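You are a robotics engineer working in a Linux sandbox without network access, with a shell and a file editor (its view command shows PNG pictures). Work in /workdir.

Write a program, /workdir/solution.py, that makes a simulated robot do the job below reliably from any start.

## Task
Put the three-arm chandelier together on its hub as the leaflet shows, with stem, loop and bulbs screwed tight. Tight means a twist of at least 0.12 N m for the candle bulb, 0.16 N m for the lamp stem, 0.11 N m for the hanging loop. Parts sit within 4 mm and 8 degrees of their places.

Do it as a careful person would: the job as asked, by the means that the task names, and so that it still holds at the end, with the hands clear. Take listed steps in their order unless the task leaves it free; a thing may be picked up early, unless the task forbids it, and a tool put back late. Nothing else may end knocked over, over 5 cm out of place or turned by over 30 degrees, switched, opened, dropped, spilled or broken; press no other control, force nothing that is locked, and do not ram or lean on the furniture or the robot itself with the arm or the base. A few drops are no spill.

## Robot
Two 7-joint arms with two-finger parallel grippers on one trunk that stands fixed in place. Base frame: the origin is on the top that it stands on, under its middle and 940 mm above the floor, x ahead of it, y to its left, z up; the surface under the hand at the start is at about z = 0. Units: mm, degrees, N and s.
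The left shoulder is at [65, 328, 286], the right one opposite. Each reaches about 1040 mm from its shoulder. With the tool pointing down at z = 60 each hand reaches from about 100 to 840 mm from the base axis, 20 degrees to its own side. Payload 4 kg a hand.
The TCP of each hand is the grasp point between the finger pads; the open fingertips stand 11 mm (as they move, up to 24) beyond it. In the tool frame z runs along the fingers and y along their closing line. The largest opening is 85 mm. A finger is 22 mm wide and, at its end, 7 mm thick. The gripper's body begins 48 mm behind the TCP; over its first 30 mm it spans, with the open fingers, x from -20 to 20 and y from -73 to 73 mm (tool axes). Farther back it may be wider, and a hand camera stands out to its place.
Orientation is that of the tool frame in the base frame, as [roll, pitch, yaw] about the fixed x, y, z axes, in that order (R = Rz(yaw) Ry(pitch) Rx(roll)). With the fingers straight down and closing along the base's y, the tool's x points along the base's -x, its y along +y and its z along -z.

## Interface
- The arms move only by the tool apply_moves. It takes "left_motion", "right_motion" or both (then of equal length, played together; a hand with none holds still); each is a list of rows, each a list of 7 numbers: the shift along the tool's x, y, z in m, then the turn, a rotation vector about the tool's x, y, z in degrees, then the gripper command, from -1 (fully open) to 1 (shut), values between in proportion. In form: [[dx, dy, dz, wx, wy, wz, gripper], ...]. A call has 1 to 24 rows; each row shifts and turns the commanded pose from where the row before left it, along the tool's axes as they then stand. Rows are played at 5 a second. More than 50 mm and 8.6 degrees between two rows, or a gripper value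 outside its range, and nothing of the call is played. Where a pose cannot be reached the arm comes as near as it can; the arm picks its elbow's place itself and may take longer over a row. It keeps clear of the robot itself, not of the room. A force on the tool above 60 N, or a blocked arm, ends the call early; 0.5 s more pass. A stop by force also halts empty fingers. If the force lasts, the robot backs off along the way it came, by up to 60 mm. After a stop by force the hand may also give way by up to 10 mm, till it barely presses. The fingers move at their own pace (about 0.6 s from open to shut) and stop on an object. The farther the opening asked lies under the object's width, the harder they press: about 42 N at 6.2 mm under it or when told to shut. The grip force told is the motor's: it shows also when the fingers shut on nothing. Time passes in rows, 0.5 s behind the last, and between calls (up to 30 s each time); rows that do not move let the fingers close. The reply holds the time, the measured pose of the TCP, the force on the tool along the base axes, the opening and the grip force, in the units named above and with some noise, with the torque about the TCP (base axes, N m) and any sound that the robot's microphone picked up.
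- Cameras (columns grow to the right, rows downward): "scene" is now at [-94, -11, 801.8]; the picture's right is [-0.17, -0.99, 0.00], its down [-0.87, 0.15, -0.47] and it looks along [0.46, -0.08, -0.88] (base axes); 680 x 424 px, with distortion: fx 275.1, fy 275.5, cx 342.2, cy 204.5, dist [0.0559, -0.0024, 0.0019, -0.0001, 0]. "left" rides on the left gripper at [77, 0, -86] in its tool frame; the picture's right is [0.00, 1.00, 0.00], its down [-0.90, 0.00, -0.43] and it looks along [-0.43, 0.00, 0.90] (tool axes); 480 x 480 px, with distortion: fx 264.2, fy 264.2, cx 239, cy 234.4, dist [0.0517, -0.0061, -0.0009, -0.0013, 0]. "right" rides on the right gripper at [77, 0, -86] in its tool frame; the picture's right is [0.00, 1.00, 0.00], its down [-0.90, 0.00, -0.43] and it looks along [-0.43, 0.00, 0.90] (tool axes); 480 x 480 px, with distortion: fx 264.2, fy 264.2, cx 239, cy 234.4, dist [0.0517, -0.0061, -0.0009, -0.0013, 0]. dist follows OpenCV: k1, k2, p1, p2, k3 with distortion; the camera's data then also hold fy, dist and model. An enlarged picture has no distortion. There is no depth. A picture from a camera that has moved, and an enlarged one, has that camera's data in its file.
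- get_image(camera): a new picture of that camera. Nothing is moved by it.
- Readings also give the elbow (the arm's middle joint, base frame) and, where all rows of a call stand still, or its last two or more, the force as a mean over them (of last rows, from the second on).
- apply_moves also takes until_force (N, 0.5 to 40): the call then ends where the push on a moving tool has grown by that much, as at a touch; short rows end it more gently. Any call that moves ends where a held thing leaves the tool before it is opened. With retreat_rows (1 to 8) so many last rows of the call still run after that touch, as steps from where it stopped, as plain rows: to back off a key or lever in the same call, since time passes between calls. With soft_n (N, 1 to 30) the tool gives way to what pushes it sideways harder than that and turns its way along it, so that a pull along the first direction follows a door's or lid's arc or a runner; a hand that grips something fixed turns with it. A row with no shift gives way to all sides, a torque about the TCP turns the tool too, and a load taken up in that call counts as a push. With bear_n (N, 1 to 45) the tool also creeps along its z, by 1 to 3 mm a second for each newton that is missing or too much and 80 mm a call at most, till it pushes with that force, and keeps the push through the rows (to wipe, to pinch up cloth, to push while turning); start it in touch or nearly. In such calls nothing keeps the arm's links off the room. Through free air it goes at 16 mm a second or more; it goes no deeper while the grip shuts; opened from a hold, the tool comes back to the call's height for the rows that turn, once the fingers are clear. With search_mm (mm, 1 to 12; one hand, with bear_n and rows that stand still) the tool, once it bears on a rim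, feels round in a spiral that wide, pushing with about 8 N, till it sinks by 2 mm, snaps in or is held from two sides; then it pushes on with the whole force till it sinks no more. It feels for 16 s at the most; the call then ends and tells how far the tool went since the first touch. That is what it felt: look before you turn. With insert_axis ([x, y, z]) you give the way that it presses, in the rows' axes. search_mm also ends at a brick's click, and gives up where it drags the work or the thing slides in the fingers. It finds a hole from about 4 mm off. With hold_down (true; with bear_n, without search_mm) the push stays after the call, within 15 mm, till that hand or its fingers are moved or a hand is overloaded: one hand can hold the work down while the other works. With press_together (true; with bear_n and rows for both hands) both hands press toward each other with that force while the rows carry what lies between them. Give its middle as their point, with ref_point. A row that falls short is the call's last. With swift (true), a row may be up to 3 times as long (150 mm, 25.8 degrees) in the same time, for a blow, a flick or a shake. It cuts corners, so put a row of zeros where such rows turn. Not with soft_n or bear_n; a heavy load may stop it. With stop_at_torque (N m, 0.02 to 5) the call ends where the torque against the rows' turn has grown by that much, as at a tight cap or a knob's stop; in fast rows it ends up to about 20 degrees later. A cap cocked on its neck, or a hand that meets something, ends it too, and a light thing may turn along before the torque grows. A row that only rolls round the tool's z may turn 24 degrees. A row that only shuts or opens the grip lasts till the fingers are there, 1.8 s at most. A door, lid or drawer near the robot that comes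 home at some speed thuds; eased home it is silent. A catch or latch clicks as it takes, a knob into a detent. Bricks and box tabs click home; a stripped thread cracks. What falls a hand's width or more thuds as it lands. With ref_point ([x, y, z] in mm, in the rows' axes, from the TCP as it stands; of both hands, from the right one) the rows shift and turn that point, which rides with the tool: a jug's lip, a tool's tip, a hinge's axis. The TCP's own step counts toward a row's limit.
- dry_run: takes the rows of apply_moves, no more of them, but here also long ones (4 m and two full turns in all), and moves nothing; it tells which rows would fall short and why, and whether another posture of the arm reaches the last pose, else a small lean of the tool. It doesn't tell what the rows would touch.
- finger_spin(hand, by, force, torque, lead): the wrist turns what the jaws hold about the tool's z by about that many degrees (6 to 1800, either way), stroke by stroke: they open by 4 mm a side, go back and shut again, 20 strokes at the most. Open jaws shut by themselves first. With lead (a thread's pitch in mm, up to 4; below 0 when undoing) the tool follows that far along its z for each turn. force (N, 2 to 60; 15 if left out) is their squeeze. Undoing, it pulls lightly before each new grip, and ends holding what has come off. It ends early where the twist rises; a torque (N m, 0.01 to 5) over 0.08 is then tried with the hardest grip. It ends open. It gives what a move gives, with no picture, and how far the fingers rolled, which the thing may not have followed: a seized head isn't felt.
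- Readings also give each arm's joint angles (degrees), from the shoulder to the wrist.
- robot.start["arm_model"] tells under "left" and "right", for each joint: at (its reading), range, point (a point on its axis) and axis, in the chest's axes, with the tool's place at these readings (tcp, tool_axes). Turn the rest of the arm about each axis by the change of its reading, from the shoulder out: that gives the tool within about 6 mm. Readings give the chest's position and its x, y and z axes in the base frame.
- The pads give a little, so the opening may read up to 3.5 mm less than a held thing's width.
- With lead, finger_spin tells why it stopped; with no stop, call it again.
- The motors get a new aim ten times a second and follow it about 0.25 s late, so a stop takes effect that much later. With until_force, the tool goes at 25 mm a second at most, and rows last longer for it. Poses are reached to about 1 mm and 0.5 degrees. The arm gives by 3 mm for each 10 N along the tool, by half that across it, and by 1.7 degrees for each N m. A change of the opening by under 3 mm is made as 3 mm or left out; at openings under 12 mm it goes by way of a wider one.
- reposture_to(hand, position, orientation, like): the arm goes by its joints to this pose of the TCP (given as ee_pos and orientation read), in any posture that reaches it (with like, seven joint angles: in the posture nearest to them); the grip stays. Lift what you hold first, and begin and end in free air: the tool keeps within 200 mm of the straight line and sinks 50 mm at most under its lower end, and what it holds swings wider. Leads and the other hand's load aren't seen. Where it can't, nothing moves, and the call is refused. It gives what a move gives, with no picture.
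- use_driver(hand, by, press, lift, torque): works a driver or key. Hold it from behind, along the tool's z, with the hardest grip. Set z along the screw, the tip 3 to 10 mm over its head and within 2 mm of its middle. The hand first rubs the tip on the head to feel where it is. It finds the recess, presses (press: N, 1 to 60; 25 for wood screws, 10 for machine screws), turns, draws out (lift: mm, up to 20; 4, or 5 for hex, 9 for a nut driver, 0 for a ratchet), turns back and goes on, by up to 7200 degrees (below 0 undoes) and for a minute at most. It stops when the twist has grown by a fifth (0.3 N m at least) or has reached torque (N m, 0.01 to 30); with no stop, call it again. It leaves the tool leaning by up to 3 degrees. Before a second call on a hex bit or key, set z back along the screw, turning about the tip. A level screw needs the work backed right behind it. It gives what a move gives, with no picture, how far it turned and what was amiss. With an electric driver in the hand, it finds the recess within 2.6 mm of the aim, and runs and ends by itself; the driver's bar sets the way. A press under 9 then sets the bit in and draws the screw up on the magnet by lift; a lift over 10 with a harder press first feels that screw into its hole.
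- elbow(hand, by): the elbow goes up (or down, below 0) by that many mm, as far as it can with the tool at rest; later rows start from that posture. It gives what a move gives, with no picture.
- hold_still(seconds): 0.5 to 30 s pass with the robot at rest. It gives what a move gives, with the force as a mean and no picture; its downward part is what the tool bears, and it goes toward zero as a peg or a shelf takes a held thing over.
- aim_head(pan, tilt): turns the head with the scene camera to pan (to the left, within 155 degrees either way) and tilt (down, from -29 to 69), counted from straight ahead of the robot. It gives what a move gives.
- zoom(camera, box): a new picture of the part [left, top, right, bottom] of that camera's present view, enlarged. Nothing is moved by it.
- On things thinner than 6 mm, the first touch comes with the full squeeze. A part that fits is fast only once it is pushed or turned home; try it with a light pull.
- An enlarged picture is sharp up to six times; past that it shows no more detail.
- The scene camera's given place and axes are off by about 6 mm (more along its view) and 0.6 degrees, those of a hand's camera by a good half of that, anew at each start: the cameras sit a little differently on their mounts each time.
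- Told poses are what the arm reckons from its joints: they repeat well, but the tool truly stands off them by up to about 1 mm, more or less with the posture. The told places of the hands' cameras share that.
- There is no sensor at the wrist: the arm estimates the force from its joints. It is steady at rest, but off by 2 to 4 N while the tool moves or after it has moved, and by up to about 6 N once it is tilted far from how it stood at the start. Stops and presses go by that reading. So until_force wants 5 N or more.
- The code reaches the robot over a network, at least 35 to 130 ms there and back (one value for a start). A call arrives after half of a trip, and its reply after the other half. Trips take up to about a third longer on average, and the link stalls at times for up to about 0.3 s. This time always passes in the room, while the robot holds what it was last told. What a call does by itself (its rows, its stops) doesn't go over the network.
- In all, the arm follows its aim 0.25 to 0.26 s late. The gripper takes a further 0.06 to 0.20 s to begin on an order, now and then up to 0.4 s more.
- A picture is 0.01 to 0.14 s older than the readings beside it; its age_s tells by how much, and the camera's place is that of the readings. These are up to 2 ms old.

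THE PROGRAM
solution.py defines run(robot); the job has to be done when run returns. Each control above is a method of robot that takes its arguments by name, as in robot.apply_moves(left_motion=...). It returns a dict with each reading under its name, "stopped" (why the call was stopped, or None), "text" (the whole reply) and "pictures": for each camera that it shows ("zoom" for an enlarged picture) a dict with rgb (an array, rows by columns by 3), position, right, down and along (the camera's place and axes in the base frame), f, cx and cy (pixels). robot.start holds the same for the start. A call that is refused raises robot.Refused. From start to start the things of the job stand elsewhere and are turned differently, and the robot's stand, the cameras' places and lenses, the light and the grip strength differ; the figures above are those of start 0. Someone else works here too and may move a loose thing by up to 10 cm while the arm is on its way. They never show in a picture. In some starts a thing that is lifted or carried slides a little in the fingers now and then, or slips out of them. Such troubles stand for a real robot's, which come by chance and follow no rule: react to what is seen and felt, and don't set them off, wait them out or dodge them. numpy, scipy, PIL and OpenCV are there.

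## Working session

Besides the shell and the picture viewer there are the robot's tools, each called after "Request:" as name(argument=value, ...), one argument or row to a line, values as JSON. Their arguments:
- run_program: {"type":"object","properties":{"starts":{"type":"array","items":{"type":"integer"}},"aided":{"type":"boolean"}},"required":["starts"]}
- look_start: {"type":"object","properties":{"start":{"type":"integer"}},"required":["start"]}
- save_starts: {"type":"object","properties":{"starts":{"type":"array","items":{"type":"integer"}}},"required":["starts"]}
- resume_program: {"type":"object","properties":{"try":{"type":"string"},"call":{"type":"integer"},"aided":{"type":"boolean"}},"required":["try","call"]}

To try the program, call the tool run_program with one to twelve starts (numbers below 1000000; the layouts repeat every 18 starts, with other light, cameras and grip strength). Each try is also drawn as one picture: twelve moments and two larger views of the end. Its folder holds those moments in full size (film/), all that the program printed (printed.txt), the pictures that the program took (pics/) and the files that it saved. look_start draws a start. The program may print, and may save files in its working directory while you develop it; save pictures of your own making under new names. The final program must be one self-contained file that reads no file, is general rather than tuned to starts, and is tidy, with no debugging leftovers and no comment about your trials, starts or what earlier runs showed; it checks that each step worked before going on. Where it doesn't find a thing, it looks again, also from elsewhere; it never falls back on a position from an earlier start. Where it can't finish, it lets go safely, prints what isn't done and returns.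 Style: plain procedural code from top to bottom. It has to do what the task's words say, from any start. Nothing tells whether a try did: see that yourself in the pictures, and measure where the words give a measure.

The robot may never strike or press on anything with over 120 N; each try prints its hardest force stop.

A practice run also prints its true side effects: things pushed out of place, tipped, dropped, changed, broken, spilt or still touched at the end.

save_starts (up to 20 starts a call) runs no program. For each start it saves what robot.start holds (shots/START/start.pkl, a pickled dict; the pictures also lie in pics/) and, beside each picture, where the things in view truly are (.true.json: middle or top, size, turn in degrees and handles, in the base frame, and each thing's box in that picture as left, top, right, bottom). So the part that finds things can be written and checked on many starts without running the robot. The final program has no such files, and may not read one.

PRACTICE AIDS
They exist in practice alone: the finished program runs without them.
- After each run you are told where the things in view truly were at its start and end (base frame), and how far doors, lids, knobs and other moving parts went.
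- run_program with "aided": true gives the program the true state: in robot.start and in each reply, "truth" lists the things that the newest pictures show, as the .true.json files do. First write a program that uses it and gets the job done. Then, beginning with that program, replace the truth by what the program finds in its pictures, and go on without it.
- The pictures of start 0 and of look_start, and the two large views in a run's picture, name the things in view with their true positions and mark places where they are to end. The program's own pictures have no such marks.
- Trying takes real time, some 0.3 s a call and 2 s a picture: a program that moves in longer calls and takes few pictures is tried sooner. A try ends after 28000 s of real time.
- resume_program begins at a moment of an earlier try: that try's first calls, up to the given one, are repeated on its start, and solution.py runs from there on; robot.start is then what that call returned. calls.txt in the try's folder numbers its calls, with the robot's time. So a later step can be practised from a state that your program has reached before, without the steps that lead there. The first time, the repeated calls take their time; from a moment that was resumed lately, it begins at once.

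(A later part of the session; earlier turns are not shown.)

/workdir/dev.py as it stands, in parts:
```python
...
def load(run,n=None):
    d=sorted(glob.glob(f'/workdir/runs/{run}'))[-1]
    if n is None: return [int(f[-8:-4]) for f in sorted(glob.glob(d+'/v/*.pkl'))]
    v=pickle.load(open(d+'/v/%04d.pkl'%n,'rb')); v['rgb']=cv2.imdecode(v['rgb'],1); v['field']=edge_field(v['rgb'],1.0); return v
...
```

```bash
cd /workdir && cat src/60_pick*
```

```text
# ---------------------------------------------------------------- picking up and passing on

def look_closely(part, views):
    """Fits a loose part and its neighbours anew; those that are no longer there are forgotten."""
    centre = middle(part["kind"], part["pose"])
    for thing in known("loose", *PARTS, *STANDS):
        kind, T = thing["kind"], thing["pose"]
        if around([(kind, T)], centre, 150):
            others = around(bodies(thing), middle(kind, T), 130)
            slack = (5,) * 6 if thing is part else (1.5,) * 6 if kind in PARTS else (1.5, 1.5, 0.1, 0.02, 0.02, 0.3)
            fitted, score = fit(views, kind, T, 3, others, slack)
            shown = max(visible(view, carry(T, skin(kind)[::9]), others).mean() for view in views)
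            if score > ABSENT:
                thing["pose"] = fitted
            elif thing is part or kind in PARTS and shown > 0.8 and not link["fresh"]:
                forget(thing)
                raise Trouble(f"the {kind} is no longer where it was")


def put_on_floor(part, view):
    """Takes out what is left of the error in depth, where a part rests on the table or a board."""
    height = above_floor(part["kind"], part["pose"], bodies(part))
    sight = middle(part["kind"], part["pose"]) - view["eye"][:3, 3]
    if abs(height) < 2.5:
        part["pose"] = pose(place=-0.7 * height * sight / sight[2]) @ part["pose"]


def choose_pick(parts, usable, near=None):
    """The best plan for picking up one of the parts that an arm can follow; the other arm makes way for it."""
    refused = []
    for plan in pick_plans(parts, usable, near):
        hand, tool = plan["hand"], plan["pose"] @ plan["grip"]
        if not any(hand == other and max(apart(tool, T)) < 14 for other, T in refused):
            if min((point - hub_foot()) @ OUTWARD[hand] for point in (tool[:3, 3], wrist_at(hand, tool))) < 60:
                rest(OTHER[hand])
            if route(hand, tool @ shift(0, 0, -HOVER), tool):
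                hands[hand]["opening"] = plan["opening"]
                return plan
            refused.append((hand, tool))
            if len(refused) > 30:
                break
    return None


def aim_at(parts):
    """Brings a hand over the part to pick up, looking at it on the way; gives the plan for gripping it."""
    plan = choose_pick(parts, HANDS)
    if not plan and link["fresh"]:
        beside = [other for other in known("loose", *PARTS) for part in parts
                  if other is not part and gap(other["kind"], other["pose"], part["kind"], part["pose"]) < 30]
        plan = choose_pick(beside, HANDS)
    if not plan:
        link["stale"] = True
        raise Trouble(f"no hand can get at the {parts[0]['kind']}")
    hand, part, tool = plan["hand"], plan["part"], plan["pose"] @ plan["grip"]
    hover, centre = tool @ shift(0, 0, -HOVER), middle(part["kind"], part["pose"])
    aside = 130 * unit(tool[:3, 1] * (1, 1, 0))
    aside *= 1 if aside @ (hub_foot() + 200 * OUTWARD[hand] - hover[:3, 3]) > 0 else -1
    views = view_from(hand, raised(hand, pose(place=aside) @ hover), centre, 400, 170)
    if not go_to(hand, hover, tool):
        raise Trouble(f"the {hand} arm cannot reach the {part['kind']}")
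    views.append(snap(hand, centre, 200))
    look_closely(part, views)
    put_on_floor(part, views[-1])
    plan = choose_pick([part], [hand], tool)
    if not plan:
        raise Trouble(f"the {part['kind']} has to be gripped in another way")
    return plan


def take_hold(hand, part, grip, width):
    """Shuts the fingers on a part, and opens them again if they do not feel it."""
    state = hands[hand]
    opening = state["opening"]
    set_fingers(hand, 0)
    if not max(width - 6, 2) < state["width"] < width + 3:
        set_fingers(hand, opening)
        raise Trouble(f"the fingers missed the {part['kind']}")
    for other in hands.values():
        other["load"] = part if other is state else None
    part.update(state="held", grip=squared(part["kind"], grip), width=width, setbacks=0)


def reach_into(hand, tool, kind):
    """Feels the last bit of the way into a grip."""
    for _ in range(2):
        if not glide(hand, tool, 5, until_force=8) or apart(hands[hand]["tool"], tool)[0] < 3:
            return
        glide(hand, hands[hand]["aim"] @ shift(0, 0, -6))
    raise Trouble(f"something is in the way of the grip on the {kind}")


def pick(parts):
    """Picks up one of the parts or, if none can be gripped, another one that lies in the way."""
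    plan = aim_at(parts)
    hand, part, tool = plan["hand"], plan["part"], plan["pose"] @ plan["grip"]
    kind, T = part["kind"], part["pose"]
    link["fresh"] = False
    glide(hand, tool @ shift(0, 0, -HOVER))
    try:
        glide(hand, tool @ shift(0, 0, -70))
        now, score = fit([snap(hand, middle(kind, T), 140)], kind, T, 1.5, bodies(part), (1,) * 6)
        if score < ABSENT or apart(now, T)[0] > 3:
            raise Trouble(f"the {kind} has moved")
        reach_into(hand, tool, kind)
        take_hold(hand, part, plan["grip"], plan["width"])
        glide(hand, way_up(tool)[0], 5)
        travel(hand, way_up(tool)[:5])
    except Trouble:
        if not hands[hand]["load"]:
            forget(part)
        glide(hand, tool @ shift(0, 0, -HOVER))
        raise


def put_down(hand):
    """Lays a hand's load down as flat as the grip allows, where there is the most room."""
    part = hands[hand]["load"]
    kind, held = part["kind"], inverse(part["grip"])
    centre = middle(kind, held)
    shell = np.r_[carry(held, skin(kind)), hand_skin(part["width"], 500)] - centre
    leans = sorted(product(range(-45, 46, 5), range(-20, 21, 5)), key=np.linalg.norm)
    lean = min((frame(-Z, X) @ turn(Y, a) @ turn(X, b) for a, b in leans),
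               key=lambda R: -carry(R, shell)[:, 2].min() // 1)
    points = cloud(bodies(part))[::5, :2]
    spots = grid(hub_foot(), range(-140, 141, 20), range(150, 351, 20))
    for spot, yaw in product(sorted(spots, key=lambda spot: -np.linalg.norm(points - spot[:2], axis=1).min())[:10],
                             (0, 45, -45, 90, -90, 135, -135, 180)):
        height = floor_under(spot[None], bodies(), 0)[0] - carry(lean, shell)[:, 2].min()
        tool = pose(place=spot + height * Z) @ turn(Z, yaw) @ lean @ pose(place=-centre)
        if all(hand_gap(T, part["width"] + 12, cloud(bodies(part))) > 5 for T in [tool, *way_up(tool)]):
            rest(OTHER[hand])
            if go_to(hand, way_up(tool)[4], tool):
                glide(hand, way_up(tool)[2])
                for goal in (way_up(tool)[0], tool):
                    if glide(hand, goal, 4, until_force=7):
                        break
                let_go(hand, part["width"] + 12)
                forget(part)
                glide(hand, way_up(tool)[4])
                return
    raise Trouble(f"there is no room to put the {kind} down")


def measure(hand, views, part, parent=None):
    """The poses of a part that may have slid in the fingers, and of its parent, as they stand to this hand.

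    A flat part that is held for fitting can only turn in the plane of the pads.
    """
    kind, grip, loose, found = part["kind"], part["grip"], other_cameras(hand), []
    held = part["state"] == "held"
    slack = (5, 5, 5, 0.02, 5, 0.02) if held and parent and kind in FLAT else (5,) * 6
    others = around(bodies(part), part["pose"][:3, 3], 130)
    slides = sorted(product(range(-20, 21, 10), range(-20, 21, 10), (0, 20, -20)), key=np.linalg.norm)
    for x, z, angle in slides[:1] + slides:
        T = part["pose"] @ grip @ shift(x, 0, z) @ turn(Y, angle) @ inverse(grip)
        found.append(fit(views, kind, T, 5 if found else 2, others, slack, loose))
        if found[-1][1] > 0.82:
            break
    T, score = max(found, key=lambda pair: pair[1])
    if score < (0.6 if held else ABSENT):
        raise Trouble(f"the {kind} is not to be seen where it should be")
    if not parent:
        return T, None
    others = around(bodies(part, *family(parent)), T[:3, 3], 130)
    return fit_all(views, [(kind, T, slack), *as_one(parent, (2, 2, 2, 1, 1, 1))], 2, others, loose)[0][:2]


def check_grip(hand, T, planned):
    """Notes how a hand's load sits in the fingers, and objects if that is not as planned."""
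    part = hands[hand]["load"]
    part.update(pose=T, grip=inverse(T) @ hands[hand]["tool"])
    distance, angle = apart(part["grip"], planned)
    if distance > 3.5 or angle > 7:
        raise Trouble(f"the {part['kind']} has slid in the fingers")


def meetings(giver, part):
    """Yields ways for the hands to meet at a part, leaning alike and clear of all things: both tools' poses,
    and the taker's grip and its width."""
    taker, points = OTHER[giver], cloud(bodies(part))
    given = squared(part["kind"], part["grip"])
    options = takers(part["kind"], given, part["width"])[:4]
    for height, x, swivel, (_, grip, width) in product((210, 270, 330, 390), (40, 120, -40), (0, 25, -25), options):
        a, b = given[:3, 2], grip[:3, 2]
        T = (pose(place=hub_foot() + (x, 230, height)) @ turn(Z, swivel) @ frame(OUTWARD[taker], -Z)
             @ inverse(frame(a - b, a + b - 0.01 * grip[:3, 0], (given + grip)[:3, 3] / 2)))
        tools = {giver: T @ given, taker: T @ grip}
        if box_distance(carry(inverse(T), points), *bounds(part["kind"])).min() > 20 and all(
                hand_gap(tool, width + 12, points, 150) > 22
                and 270 < np.linalg.norm(wrist_at(hand, tool) - hands[hand]["shoulder"]) < 700
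                for hand, tool in tools.items()):
            yield tools, grip, width


def hand_over(giver):
    """Passes a hand's load to the other hand, which takes it from above."""
    taker, part = OTHER[giver], hands[giver]["load"]
    kind, opening = part["kind"], part["width"] + 12
    part["grip"] = planned = squared(kind, part["grip"])
    watch(giver)
    for tools, grip, width in meetings(giver, part):
        hands[taker]["opening"] = width + 12
        if all(go_to(hand, tools[hand] @ shift(0, 0, -HOVER), tools[hand]) for hand in HANDS):
            break
    else:
        raise Trouble(f"the hands cannot meet at the {kind}")
    try:
        glide(giver, tools[giver])
        for back in (90, 75):
            views = all_views(middle(kind, part["pose"]), 150)
            check_grip(giver, measure(giver, views, part)[0], planned)
            tool = measure(taker, views, part)[0] @ grip
            glide(taker, tool @ shift(0, 0, -back))
        reach_into(taker, tool, kind)
        take_hold(taker, part, grip, width)
        set_fingers(giver, opening)
    finally:
        for hand in sorted(HANDS, key=lambda hand: bool(hands[hand]["load"])):
            glide(hand, tools[hand] @ shift(0, 0, -HOVER))
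```

```bash
cd /workdir && cat src/40_grips*; ls runs/032_start17/pics | head -20; ls runs/032_start17/pics | wc -l; cat devtail.py
```

```text
# ---------------------------------------------------------------- choosing grips
# A grip is the tool's pose in the part's frame. The jaws close on a line of the part (the z axis of a pose).
# A hold gives that pose, the stretch of the line that the pads touch, the width there and a cost; then what is
# tried: places on the line, slants of the tool against it, turns round it and depths by which the tips pass it.

AXIS = np.eye(4)
ALL_ROUND = range(0, 360, 15)
FROM_ABOVE = (0, 10, -10)
FROM_ASIDE = [side * slant for slant in range(45, 151, 15) for side in (1, -1)]
ENDWISE = [end + slant for end in (0, 180) for slant in (0, 10, -10, 20, -20, 30, -30, 42, -42)]
EDGEWISE = (90, -90, 82, -82, 98, -98)
HOLDS = {
    "arm": [(shift(3, 0, 0), (0, 7.8), 14, 0, (4,), FROM_ABOVE, (0,), (3.3, 2.3, 1.5)),
            (shift(SOCKET_X, 0, 0), (10, 59), 19, 0, (36, 26, 46, 56), FROM_ASIDE, range(0, 360, 10),
             (10, 7.5, 5, 3.5)),
            (frame(X, Z, (61.7, 0, -18.5)), (-9, 9), 9, 0.8, (0,), FROM_ASIDE, EDGEWISE, (8, 6, 4, 3)),
            (frame(X - 0.46 * Z, Z, (47.5, 0, -15.4)), (-9, 9), 9, 1.2, (0,), FROM_ASIDE, EDGEWISE, (8, 6, 4, 3)),
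            (AXIS, (-20, -2), 8, 2.5, (-14,), FROM_ASIDE, (90, -90), (5, 3))],
    "cover": [(AXIS, (0, 9), 58, 0, (9.5, 8, 6.5, 5, 11, 12.5, 14), ENDWISE, ALL_ROUND, (8, 4))],
    "stem": [(AXIS, (50, 54), 32, 0, (50,), FROM_ABOVE, ALL_ROUND, (4.5,)),
             (AXIS, (33, 54), 32, 0, (41, 34, 48, 28, 55, 60), FROM_ASIDE, ALL_ROUND, (12, 9, 6, 4)),
             (AXIS, (0, 4), 26, 2, (2, -4), FROM_ASIDE, ALL_ROUND, (10, 6)),
             (AXIS, (72, 91), 18, 1, (81.5,), FROM_ASIDE, ALL_ROUND, (10, 6))],
    "loop": [(AXIS, (18, 51), 7, 0, (33,), FROM_ABOVE, (0, 180), (11.5,)),
             (AXIS, (0, 8), 24, 0, (4, -2, 8), FROM_ASIDE, ALL_ROUND, (9, 6, 4)),
             (frame(Y, X, 33 * Z), (-1, 1), 37, 0.5, (0,), ENDWISE, ALL_ROUND, (6, 4.5, 3.5, 2.5))],
    "cup": [(AXIS, (0, 13), 52, 0, (10, 8.5, 7, 11.5, 13, 14.5, 16, 3), ENDWISE, ALL_ROUND, (8, 4))],
    "sleeve": [(AXIS, (0, 46), 27, 0, (32, 38, 44, 23, 14, 6), range(-135, 136, 15), ALL_ROUND, (11, 8, 5.5, 4))],
    "bulb": [(AXIS, (42, 54), 35, 0, (47,), FROM_ABOVE, ALL_ROUND, (11,)),
             (AXIS, (42, 54), 35, 0, (46, 40, 53, 58), FROM_ASIDE, ALL_ROUND, (12, 9, 6, 4)),
             (AXIS, (3, 12), 11, 1.5, (1,), FROM_ASIDE, ALL_ROUND, (9, 6))],
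}
# A part can be fitted from a grip that slants at most this much and leaves it free up to this height.
FITTING_GRIP = {"arm": (25, -2.5), "cover": (50, -7), "stem": (30, 20), "loop": (30, 10), "cup": (50, -15),
                "sleeve": (50, 11), "bulb": (30, 18)}
HOVER = 120.0


def ready(kind, grip, width):
    """Whether a part can be fitted from this grip."""
    slant, height = FITTING_GRIP[kind]
    return (angle_between(grip[:3, 2], -Z) <= slant
            and carry(grip, fingertip(width) * Z)[2] - 11 * abs(grip[2, 0]) >= height)


@lru_cache(None)
def grips(kind):
    """The grips on a kind of part, their widths, and a cost that grows as they get less firm."""
    made = []
    for base, stretch, width, hold_cost, places, slants, turns, depths in HOLDS[kind]:
        line = np.arange(*stretch, 0.5)[:, None] * Z
        for z, slant, depth in product(places, slants, depths):
            plain = shift(0, 0, z) @ turn(Y, slant) @ frame(-Z, X) @ shift(0, 0, depth - fingertip(width))
            across, _, ahead = carry(inverse(plain), line).T
            covered = np.clip(np.minimum((11 - abs(across)) / 4, (fingertip(width) - ahead) / 7), 0, 1)
            firm = np.sort(covered)[-14:].mean()
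            cost = hold_cost + 6 * (1 - firm) ** 2 + 0.01 * abs(z - places[0]) + 0.04 * (depths[0] - depth)
            for k, angle in enumerate(turns if firm > 0.25 else ()):
                grip = base @ turn(Z, angle) @ plain
                if k == 0 or kind in FLAT:
                    clear = hand_gap(grip, width + 6, skin(kind)[::2], HOVER) > 1
                    off = angle_between(grip[:3, 2], -Z)
                    passing = off / 25 if ready(kind, grip, width) else 3 + abs(off - 95) / 60 + 0.1 * grip[2, 0]
                if clear:
                    made.append((grip, width, cost + passing))
    return [np.array(column) for column in zip(*made)]


def squared(kind, grip):
    """The same grip, counted so that the jaws close along the y of a round part."""
    return grip if kind in FLAT else turn(Z, 90 - np.degrees(np.arctan2(grip[1, 1], grip[0, 1]))) @ grip


def crowding(room, enough):
    """A cost for having less than enough room."""
    return np.inf if room < 0.6 else 4 * max(1 - room / enough, 0) ** 2


def takers(kind, grip, width):
    """The grips (cost, grip, width) with which the other hand can take over from a squared grip, the best first."""
    return takers_after(kind, tuple(squared(kind, grip).round(4).ravel()), width)


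@lru_cache(2000)
def takers_after(kind, given, given_width):
    given = np.reshape(given, (4, 4))
    every, widths, costs = grips(kind)
    found = []
    for k in np.flatnonzero((every[:, 2, 2] < -0.999) & (abs(every[:, 0, 0] * every[:, 1, 0]) < 0.01)):
        if 70 < angle_between(given[:3, 2], -Z) and ready(kind, every[k], widths[k]):
            room = min(hand_gap(A, a + 12, carry(B, hand_skin(b, 6)), HOVER) for (A, a), (B, b) in
                       permutations([(given, given_width), (every[k], widths[k])]))
            if room > 2:
                found.append((costs[k] + crowding(room, 7), every[k], widths[k]))
    return sorted(found, key=lambda taker: taker[0])


def bodies(*left_out):
    return [(thing["kind"], thing["pose"]) for thing in things if not any(thing is other for other in left_out)]


def cloud(some):
    """Points on these bodies, but for the stands' plates, and on the columns of the robot."""
    a, z = np.mgrid[0:2 * np.pi:0.2, 0:340:10].reshape(2, -1)
    feet = [(state["shoulder"][:2], LIMB_RADIUS + 3) for state in hands.values()] + [((0, 0), 62)]
    return np.concatenate([carry(T, skin(kind)[skin(kind)[:, 2] > 10.5] if kind in STANDS else skin(kind))
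                           for kind, T in some]
                          + [np.c_[x + r * np.cos(a), y + r * np.sin(a), z] for (x, y), r in feet])


def straying(tool, width):
    """A cost for reaching low and far beyond the boards, where things may stand that were not seen."""
    corners = carry(tool, hand_skin(width, 500))
    beyond = (corners[:, :2] @ link["area"][:, :2].T + link["area"][:, 2]).max(1)
    return (max((beyond - corners[:, 2] / 2).max() - 20, 0) / 60) ** 2


def floor_gap(tool, width, others):
    points = carry(tool, hand_skin(width, 12))
    points = points[points[:, 2] < 30]
    return (points[:, 2] - floor_under(points, others, 2)).min(initial=20)


def ways_of_seeing(kind, T):
    """The poses that stand for a resting part: a round one with its x upward, a sleeve either way up."""
    if kind not in FLAT:
        T = frame(T[:3, 2], Z + 0.02 * X, T[:3, 3])
    return [T, T @ shift(0, 0, bounds(kind)[1][2]) @ turn(X, 180)] if kind == "sleeve" else [T]


def pick_cost(plan, others, points):
    """The cost of what is in the way of a pick; sets the opening for it."""
    kind, tool, width = plan["part"]["kind"], plan["pose"] @ plan["grip"], plan["width"]
    cost = crowding(floor_gap(tool, width, others) + 1, 3.2)
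    if cost < np.inf:
        options = [(crowding(floor_gap(tool, width + extra, others), 2.2) + 5 / extra
                    + crowding(hand_gap(tool, width + extra, points, HOVER), 6), width + extra) for extra in (14, 7)]
        cost, plan["opening"] = cost + min(options)[0], min(options)[1]
    if cost < np.inf:
        cost += crowding(hand_gap(tool, width, points), 2.5) + straying(tool, plan["opening"])
        tall = points[points[:, 2] > 56]
        for lifted in way_up(tool) if tool[2, 3] < 80 else ():
            load = carry(plan["grip"] @ inverse(lifted), tall)
            load = load[box_distance(load, *bounds(kind)) < 10]
            room = min(hand_gap(lifted, plan["opening"], tall[::2]), surface_distance(kind, load).min(initial=10))
            cost += min(crowding(room, 10), 6)
        if not ready(kind, plan["grip"], width):
            after = takers(kind, plan["grip"], width)
            cost += 0.5 * after[0][0] if after else 6
    return cost


def way_up(tool):
    """Poses on the way out of a grip: a little up, back along the tool, and up again."""
    return [shift(0, 0, rise) @ tool @ shift(0, 0, -back)
            for rise, back in ((15, 0), (15, 30), (15, 60), (15, 90), (15, HOVER), (60, HOVER), (120, HOVER))]


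def pick_plans(parts, usable, near=None):
    """Yields ways to pick up one of the parts with one of these hands, the best first.

    If near is given, the tool keeps close to that orientation.
    """
    queue, order = [], count()
    for part in parts:
        every, widths, costs = grips(part["kind"])
        others = around(bodies(part), middle(part["kind"], part["pose"]), 260)
        points = cloud(others)
        pinned = any(gap(part["kind"], shift(0, 0, rise) @ part["pose"], *other) < -2.5
                     for other in others if other[0] in PARTS for rise in (6, 12, 20))
        for T, hand in product(ways_of_seeing(part["kind"], part["pose"]), usable):
            tools = T @ every
            lean = np.degrees(np.arccos(np.clip(-tools[:, 2, 2], -1, 1)))
            reach = np.linalg.norm(wrist_at(hand, tools) - hands[hand]["shoulder"], axis=1)
            lowest = (tools[:, 2, 3] + tools[:, 2, 2] * fingertip(widths) - 11 * abs(tools[:, 2, 0])
                      - (widths / 2 + 10) * abs(tools[:, 2, 1]))
            cost = (costs + lean / 20 + np.maximum(abs(reach - 485) - 210, 0) / 20 + 8 * pinned
                    + np.clip((link["hub"]["pose"] - T)[:3, 3] @ OUTWARD[hand] / 100, 0, 1.5))
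            fitting = (lean < 62) & (abs(reach - 485) < 230) & (lowest > -0.4)
            if near is not None:
                fitting &= (tools[:, :3, :3] * near[:3, :3]).sum((1, 2)) > 2.85
            queue += [(cost[k], next(order), dict(part=part, pose=T, hand=hand, grip=every[k], width=widths[k]),
                       (others, points)) for k in np.flatnonzero(fitting)]
    heapq.heapify(queue)
    while queue:
        cost, _, plan, scene = heapq.heappop(queue)
        if scene:
            heapq.heappush(queue, (cost + pick_cost(plan, *scene), next(order), plan, None))
        elif cost < np.inf:
            yield dict(plan, cost=cost)


000_left.json
000_left.png
000_right.json
000_right.png
000_scene.json
000_scene.png
009_zoom.json
009_zoom.png
013_zoom.json
013_zoom.png
016_zoom.json
016_zoom.png
020_zoom.json
020_zoom.png
023_zoom.json
023_zoom.png
027_zoom.json
027_zoom.png
031_zoom.json
031_zoom.png
1520

# ======== development only
import pickle as _pk, time as _time, os as _os
np.set_printoptions(precision=2,suppress=True,linewidth=200)
_log=open('log.txt','w'); _n=[0]; _clock=[0]; TRUTH=[None]
def note(*a): print('[%d %.0f]'%(_n[0],_clock[0]),*a,file=_log,flush=True)
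def rpy(T): return Rotation.from_matrix(T[:3,:3]).as_euler('xyz',degrees=True)
_call=call
_STD=('clock','left_','right_','chest','head pan','left joints','right joints')
def call(control,**k):
    r=_call(control,**k); _n[0]+=1
    _clock[0]=r.get('clock',_clock[0])
    if r.get('truth'): TRUTH[0]=r['truth']
    if control not in('zoom','dry_run','get_image'):
        h=k.get('hand') or ('left' if 'left_motion' in k else 'right')
        extra=[l for l in r['text'].split('\n') if not l.startswith(_STD)]
        s=hands[h]
        note('   .',control,h[0],{a:(len(b) if a.endswith('motion') else b) for a,b in k.items() if a not in('hand','position','orientation','like')},s['tool'][:3,3],'F',s['force'],'M',s['torque'],'w',s['width'],'g',r.get(h+'_grip_force'),'j7',s['joints'][6],(r['stopped'] or '')[:90],extra if extra and not r['stopped'] else '')
    elif control=='dry_run' and 'every row' not in r['text']: note('   . dry',r['text'][:260])
    return r
_snap=snap; _views=[]
def snap(*a):
    v=_snap(*a); v['n']=_n[0]
    _os.makedirs('v',exist_ok=True)
    d={k:x for k,x in v.items() if k!='field'}; d['rgb']=cv2.imencode('.jpg',v['rgb'],[1,98,cv2.IMWRITE_JPEG_SAMPLING_FACTOR,cv2.IMWRITE_JPEG_SAMPLING_FACTOR_444])[1]; d['truth']=TRUTH[0]; d['state']=(hands,things,cameras)
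    _pk.dump(d,open('v/%04d.pkl'%_n[0],'wb'))
    return v
def truth(name): return [(t['centre'],t['yaw'],t['tilt']) for t in TRUTH[0] or [] if name in t['name']]

import traceback as _tb, sys as _sys
def near_truth(kind,T):
    m=middle(kind,T); c=[t for t in TRUTH[0] or [] if t['name'].endswith(kind)]
    if not c: return ''
    t=min(c,key=lambda t:np.linalg.norm(m-t['centre'])); return 'err %s tilt %s'%((m-t['centre']).round(1),t['tilt'])
_fit_all=fit_all
def fit_all(views,seen,doubt,*a,**k):
    r=_fit_all(views,seen,doubt,*a,**k); f=_sys._getframe(1)
    if f.f_code.co_name=='fit': f=f.f_back
    who=f.f_code.co_name
    if who=='fit_resting': who=f.f_back.f_code.co_name
    if who!='search': note('  fit',who,doubt,*['%s %.2f d%.1f/%.1f'%(s[0],sc,*apart(s[1],T)) for s,T,sc in list(zip(seen,r[0],r[1]))[:4]],middle(seen[0][0],r[0][0]).round(1),near_truth(seen[0][0],r[0][0]),*['%s%s'%(c[0],T[:3,3].round(1)) for c,T in r[2].items()])
    return r
def _wrap(name,after=None):
    f=globals()[name]
    def g(*a):
        note('>',name,*[x for x in a if isinstance(x,str)],'cpu %.0f'%_time.process_time())
        try: r=f(*a)
        except (Trouble,Deadlock) as e:
            if name in('add_part','get_bearings','finish'): note('TROUBLE',e)
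            raise
        except Exception: note('CRASH',_tb.format_exc()); raise
        if after: after(r,*a)
        return r
    globals()[name]=g
def _plan(p,*a):
    if p:
        t=p['pose']@p['grip']; note('PLAN',p['part']['kind'],p['hand'],'cost %.1f lean %.0f slant %.0f'%(p['cost'],angle_between(t[:3,2],-Z),angle_between(p['grip'][:3,2],-Z)),'tip',carry(p['grip'],fingertip(p['width'])*Z).round(),'w',p['width'],p['opening'],'at',t[:3,3].round())
def _stock(*a):
    for t in things: note('THING',t['kind'],t['state'],middle(t['kind'],t['pose']).round(),near_truth(t['kind'],t['pose']))
def _done(r,hand):
    for t in known('fitted',*PARTS):
        if not t.get('told'):
            t['told']=1; e=inverse(t['parent']['pose'])@t['pose']; note('FITTED',t['kind'],e[:3,3],'tilt %.1f'%angle_between(e[:3,2],Z),middle(t['kind'],t['pose']).round(1),near_truth(t['kind'],t['pose']))
for _k in 'add_part get_bearings finish circle_hub hand_over put_down insert screw bring_over follow_lamp pick'.split(): _wrap(_k)
_wrap('choose_pick',_plan); _wrap('survey',_stock); _wrap('mount',_done)
_let_go=let_go
def let_go(h,o):
    f=_sys._getframe(1); L=f.f_locals; _let_go(h,o)
    if f.f_code.co_name=='screw': note('TW',L['kind'],'%.0f:%.2f/%.2f'%(L['turned'],L['held']-np.median(L['idle']),L['held']-hands[h]['torque'][2]))
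def restore(robot,run,n):
    link['robot']=robot; H,Th,C=_pk.load(open('/workdir/runs/%s/v/%04d.pkl'%(run,n),'rb'))['state']
    for h in HANDS: hands[h].update(H[h])
    things[:]=Th
    for c in cameras: cameras[c].update(C[c])
    link.update(hub=known('fitted','hub')[0],surveys=1,fresh=False,stale=False)
    link['area']=ConvexHull(np.concatenate([carry(T, skin(k))[:, :2] for k,T in bodies() if k in STANDS])).equations
    take_readings(robot.start); _n[0]=n
```

```bash
cd /workdir && cmp solution.py runs/032_start17/solution.py && cat src/55_survey*
```

```text
# ---------------------------------------------------------------- looking the work over

def grid(centre, xs, ys):
    return [centre + x * X + y * Y for x in xs for y in ys]


def view_from(hand, tool, target, *sizes):
    """The hand's views of a target from this pose; none if the pose is out of reach."""
    return [snap(hand, target, size) for size in sizes] if go_to(hand, tool) else []


def correct_camera(camera, views, seen, doubt, slack):
    """Finds how a camera sits on its mount from its views of known things."""
    poses, scores, corrections = fit_all(views, seen, doubt, loose={camera: slack})
    cameras[camera]["correction"] = cameras[camera]["correction"] @ corrections[camera]
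    for view in views:
        view["eye"] = view["eye"] @ corrections[camera]
    return poses[0], scores[0]


def circle_hub(hand, T):
    """Measures the hub and corrects the hand's camera by looking from all sides; None if no hub is there."""
    out, views, score = OUTWARD[hand], [], 0
    cameras[hand]["correction"] = np.eye(4)
    for z, x, distance in ((-Z, X, 240), (-Z, X, 90), (-Z, -out, 90), (-Z, -X, 90), (-Z, -X - out, 240),
                           (-Z - 0.6 * out, -X, 110), (0.5 * X - Z, -out, 110)):
        views += view_from(hand, frame(z, x, T[:3, 3]) @ shift(0, 0, -distance), T[:3, 3] + 5 * Z, 120)
        if len(views) == 1:
            T = max(guesses(views[0], T[:3, 3] * (1, 1, 0), ["hub"], span=20), key=lambda idea: idea[0])[2]
            for doubt in (4, 2):
                T, score = fit(views, "hub", T, doubt, slack=(10, 10, 5, 0.5, 0.5, 15))
        elif views:
            for doubt in (4 if len(views) < 4 else 2, 0.5):
                T, score = correct_camera(hand, views, [("hub", T, (10, 10, 10, 1, 1, 5))], doubt,
                                          (4, 4, 4, 0.5, 0.5, 0.5))
        if score < ABSENT:
            break
    rest(hand)
    return T if score > LIKELY and len(views) > 4 else None


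def find_hub():
    """Looks for the hub with the head, first where it gazes and then round about, and measures it with both hands."""
    eye = cameras["scene"]["mount"]
    for centre in grid(eye[:3, 3] - eye[:3, 2] * eye[2, 3] / eye[2, 2], (0, 200), (0, 300, -300)):
        view = snap("scene", centre, 450)
        ideas = [idea for spot in grid(centre, (-140, 0, 140), (-210, -70, 70, 210))
                 for idea in guesses(view, spot, ["hub"])]
        T = max(ideas, key=lambda idea: idea[0])[2]
        for hand in HANDS:
            T = None if T is None else circle_hub(hand, T)
        if T is not None:
            return T
    raise Trouble("the hub is not to be seen")


def take_stock(views, kinds, spots):
    """Keeps those loose things of these kinds that are plainly where they were, and searches for the rest."""
    for thing in known("loose", *kinds):
        thing["pose"], score = fit_resting(views, thing["kind"], thing["pose"], 3, bodies(thing))
        if score < SURE:
            forget(thing)
    wanted = (Counter(kinds) - Counter(thing["kind"] for thing in things)).elements()
    things.extend([dict(kind=kind, pose=T, state="loose") for kind, T in search(views, wanted, spots, bodies())])


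def survey():
    """Looks over the whole table with all three cameras, each time from other places than the time before."""
    spread = (1, 1.25, 0.75)[link["surveys"] % 3]
    centre, close, wide = hub_foot(), [], []
    clear_hands()
    for hand in HANDS:
        out = OUTWARD[hand]
        for x, y in spread * np.array([(0, 340), (-180, 340), (-180, 150), (0, 150), (160, 150), (160, 340)]):
            spot = centre + x * X + y * out
            close += view_from(hand, frame(-Z, X, spot + 390 * Z - 0.25 * x * X), spot + PLANE_Z * Z, 400)
        for y in (130, 340):
            tool = frame(0.45 * X - Z, X, centre + 100 * X + y * out + 390 * Z)
            wide += view_from(hand, tool, tool[:3, 3], 2000)
        rest(hand)
    head = [snap("scene", centre + spread * spot, 290 * spread)
            for spot in grid(PLANE_Z * Z, (-140, 140), (-300, 0, 300))]
    take_stock(close + wide, list(STANDS), grid(centre, (0,), (-260, 0, 260)))
    stands = [(kind, T) for kind, T in bodies() if kind in (*STANDS, "hub")]
    link["area"] = ConvexHull(np.concatenate([carry(T, skin(kind))[:, :2] for kind, T in stands])).equations
    if link["surveys"] == 0:
        correct_camera("scene", head, [(*stand, (0.3,) * 3 + (0.05,) * 3) for stand in stands], 8,
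                       (8, 8, 8, 0.8, 0.8, 0.8))
    take_stock(close + wide + head, [*BYSTANDERS, "beaker"], grid(centre, (-140, 100, 340), range(-600, 601, 240)))
    spots = grid(centre, range(-240, 241, 120), range(-420, 421, 120))
    if link["surveys"]:
        spots = grid(centre, range(-360, 361, 120), range(-540, 541, 120)) + grid(centre + 75 * Z, (-60, 60), (-60, 60))
    take_stock(close + head, PARTS, spots)
    link.update(surveys=link["surveys"] + 1, fresh=True, stale=False)


def get_bearings():
    """Finds the hub, its jig and the parts."""
    things.clear()
    link["surveys"] = 0
    clear_hands()
    link["hub"] = dict(kind="hub", pose=find_hub(), state="fitted")
    things.append(link["hub"])
    survey()
    if not known("loose", "jig"):
        raise Trouble("the hub's jig is not to be seen")
    link["hub"]["parent"] = known("loose", "jig")[0]
    link["hub"]["parent"]["state"] = "fitted"


def family(thing):
    """A thing of the lamp and all that rides on it."""
    return [thing] + [rider for other in known("fitted") if other.get("parent") is thing for rider in family(other)]


def relocate(thing, T):
    change = T @ inverse(thing["pose"])
    for member in family(thing):
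        moved = change @ member["pose"]
        member["pose"] = frame(moved[:3, 2], moved[:3, 0], moved[:3, 3])


def all_views(target, size):
    return [snap(camera, target, size) for camera in cameras]


def other_cameras(hand):
    """The slack of the other cameras against the one by which this hand is guided."""
    return {OTHER[hand]: (2, 2, 2, 0.1, 0.1, 0.1), "scene": (3, 3, 3, 0.1, 0.1, 0.1)}


def as_one(thing, slack):
    return [(member["kind"], member["pose"], slack if member is thing else None) for member in family(thing)]


def follow_lamp(hand, parent):
    """Finds the loose jig again, and on it the parent, which has some play. Both hands are watching."""
    jig = link["hub"]["parent"]
    views = all_views(hub_foot() + 30 * Z, 330)
    T, score = fit_resting(views, "jig", jig["pose"], 4, bodies(jig))
    if score < LIKELY:
        found = search(views, ["jig"], [hub_foot()], [])
        if not found:
            raise Trouble("the lamp is not where it was")
        T = min((found[0][1] @ turn(Z, a) for a in range(0, 360, 90)), key=lambda T: apart(T, jig["pose"])[1])
    relocate(jig, T)
    views = all_views(middle(parent["kind"], parent["pose"]), 170)
    poses, scores, _ = fit_all(views, as_one(parent, (4, 4, 2, 1, 1, 3)), 4, bodies(*family(parent)),
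                               other_cameras(hand))
    if max(scores) < ABSENT:
        raise Trouble(f"the {parent['kind']} is not where it was")
    relocate(parent, poses[0])
```

```bash
cd /workdir && cat src/50_moves*; cat runs/032_start17/pics/009_zoom.json; cat runs/032_start17/printed.txt | head -5
```

```text
# ---------------------------------------------------------------- getting about

REST_POSTURE = [-6, 8, 30, 82, -4, 92, 36]
WATCH_POSTURE = [-3, 14, 34, 114, -41, 88, -36]


def hub_foot():
    return link["hub"]["pose"][:3, 3] * (1, 1, 0)


def raised(hand, tool):
    """The pose lifted to where the hand and its load pass over the lamp, and drawn in to stay in reach."""
    height = max([290.0] + [carry(part["pose"], skin(part["kind"]))[:, 2].max() + 95 for part in known("fitted")])
    tool = shift(0, 0, max(height - tool[2, 3], 0)) @ tool
    out = wrist_at(hand, tool) - hands[hand]["shoulder"]
    excess = np.hypot(*out[:2]) - np.sqrt(max(690 ** 2 - out[2] ** 2, 0))
    return shift(*-unit(out[:2]) * max(excess, 0), 0) @ tool


def in_reach(hand, legs):
    """Whether the arm can follow these legs, each a pose and the extra roll on the way to it."""
    path = [hands[hand]["aim"]]
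    for goal, roll in legs:
        path += sweep(path[-1], goal, roll, 300, 50)
    rows = rows_along(path[:25], hands[hand]["opening"])[0]
    return "every row is in reach" in call("dry_run", **{hand + "_motion": rows})["text"]


def route(hand, goal, *later):
    """A path over the lamp to the goal, from which the later poses are in reach; None if there is none."""
    state = hands[hand]
    here = state["aim"]
    up, over = raised(hand, here), raised(hand, goal)
    wrist = state["joints"][6] * OUTWARD[hand][1] + roll_between(up, over)
    for roll in sorted((0, 360, -360), key=lambda roll: abs(wrist + roll)):
        legs = [(up, 0), (over, roll), (goal, 0)]
        if abs(wrist + roll) < 290 and in_reach(hand, legs + [(T, 0) for T in later]):
            return (sweep(here, up) + sweep(up, over, roll, swing=8.4) + [over] + sweep(over, goal, stride=35) + [goal])
    return None


def travel(hand, path):
    stopped = play(hand, path)
    if stopped or apart(hands[hand]["tool"], path[-1])[0] > 6:
        raise Trouble(f"the {hand} arm did not arrive: {stopped or 'it fell short'}")


def go_to(hand, goal, *later):
    """Takes a hand to the goal if that and the later poses are in reach; tells whether they are."""
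    path = route(hand, goal, *later)
    if path:
        travel(hand, path)
    return bool(path)


def reposture(hand, goal, posture):
    """Takes an arm by its joints to a pose, in a posture like the given one; tells whether it found a way."""
    try:
        call("reposture_to", hand=hand, position=goal[:3, 3].tolist(), like=posture,
             orientation=Rotation.from_matrix(goal[:3, :3]).as_euler("xyz", degrees=True).tolist())
    except Refusal:
        return False
    hands[hand]["aim"] = goal if max(apart(hands[hand]["tool"], goal)) < 5 else hands[hand]["tool"]
    return hands[hand]["aim"] is goal


def park(hand, goal, posture):
    """Takes a hand to a pose in free air and the arm to a good posture there; tells whether both worked."""
    state = hands[hand]
    if max(apart(state["aim"], goal)) > 12 and not go_to(hand, goal):
        glide(hand, shift(0, 0, 50) @ raised(hand, state["aim"]), 45)
        if not reposture(hand, shift(0, 0, 50) @ raised(hand, goal), posture):
            return False
        glide(hand, goal, 45)
    return abs(state["joints"] - posture).max() < 30 or reposture(hand, goal, posture)


def rest(hand):
    """Parks a hand well out of the way."""
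    goal = frame(-Z, X, 380 * X + 520 * OUTWARD[hand] + 400 * Z)
    if not park(hand, goal, REST_POSTURE) and apart(hands[hand]["aim"], goal)[0] > 12:
        raise Trouble(f"the {hand} arm finds no way aside")


def watch(hand):
    """Parks a hand on its own side with its camera on the lamp; an arm that is wound up goes aside first."""
    out = OUTWARD[hand]
    goal = frame(-Z - out, out, hub_foot() + 290 * out + 290 * Z)
    if not park(hand, goal, WATCH_POSTURE):
        rest(hand)
        if not go_to(hand, goal):
            raise Trouble(f"the {hand} arm cannot look at the lamp")


def inner_first():
    """The hands, beginning with the one that is farther over toward the other's side."""
    return sorted(HANDS, key=lambda hand: hands[hand]["tool"][:3, 3] @ OUTWARD[hand])


def both_watch():
    for hand in inner_first():
        watch(hand)


def clear_hands():
    for hand in inner_first():
        rest(hand)


{"position": [-98.7, -5.8, 797.2], "right": [-0.094, -0.9956, 0.0], "down": [-0.9112, 0.086, -0.403], "along": [0.4012, -0.0379, -0.9152], "f": 827.0, "cx": 340.3, "cy": 212.0, "age_s": 0.03}Setback: the right arm did not arrive: it fell short.
Setback: the arm has slid in the fingers.
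Setback: the stem has slid in the fingers.
Setback: no hand can get at the loop.
Setback: no hand can get at the loop.
```

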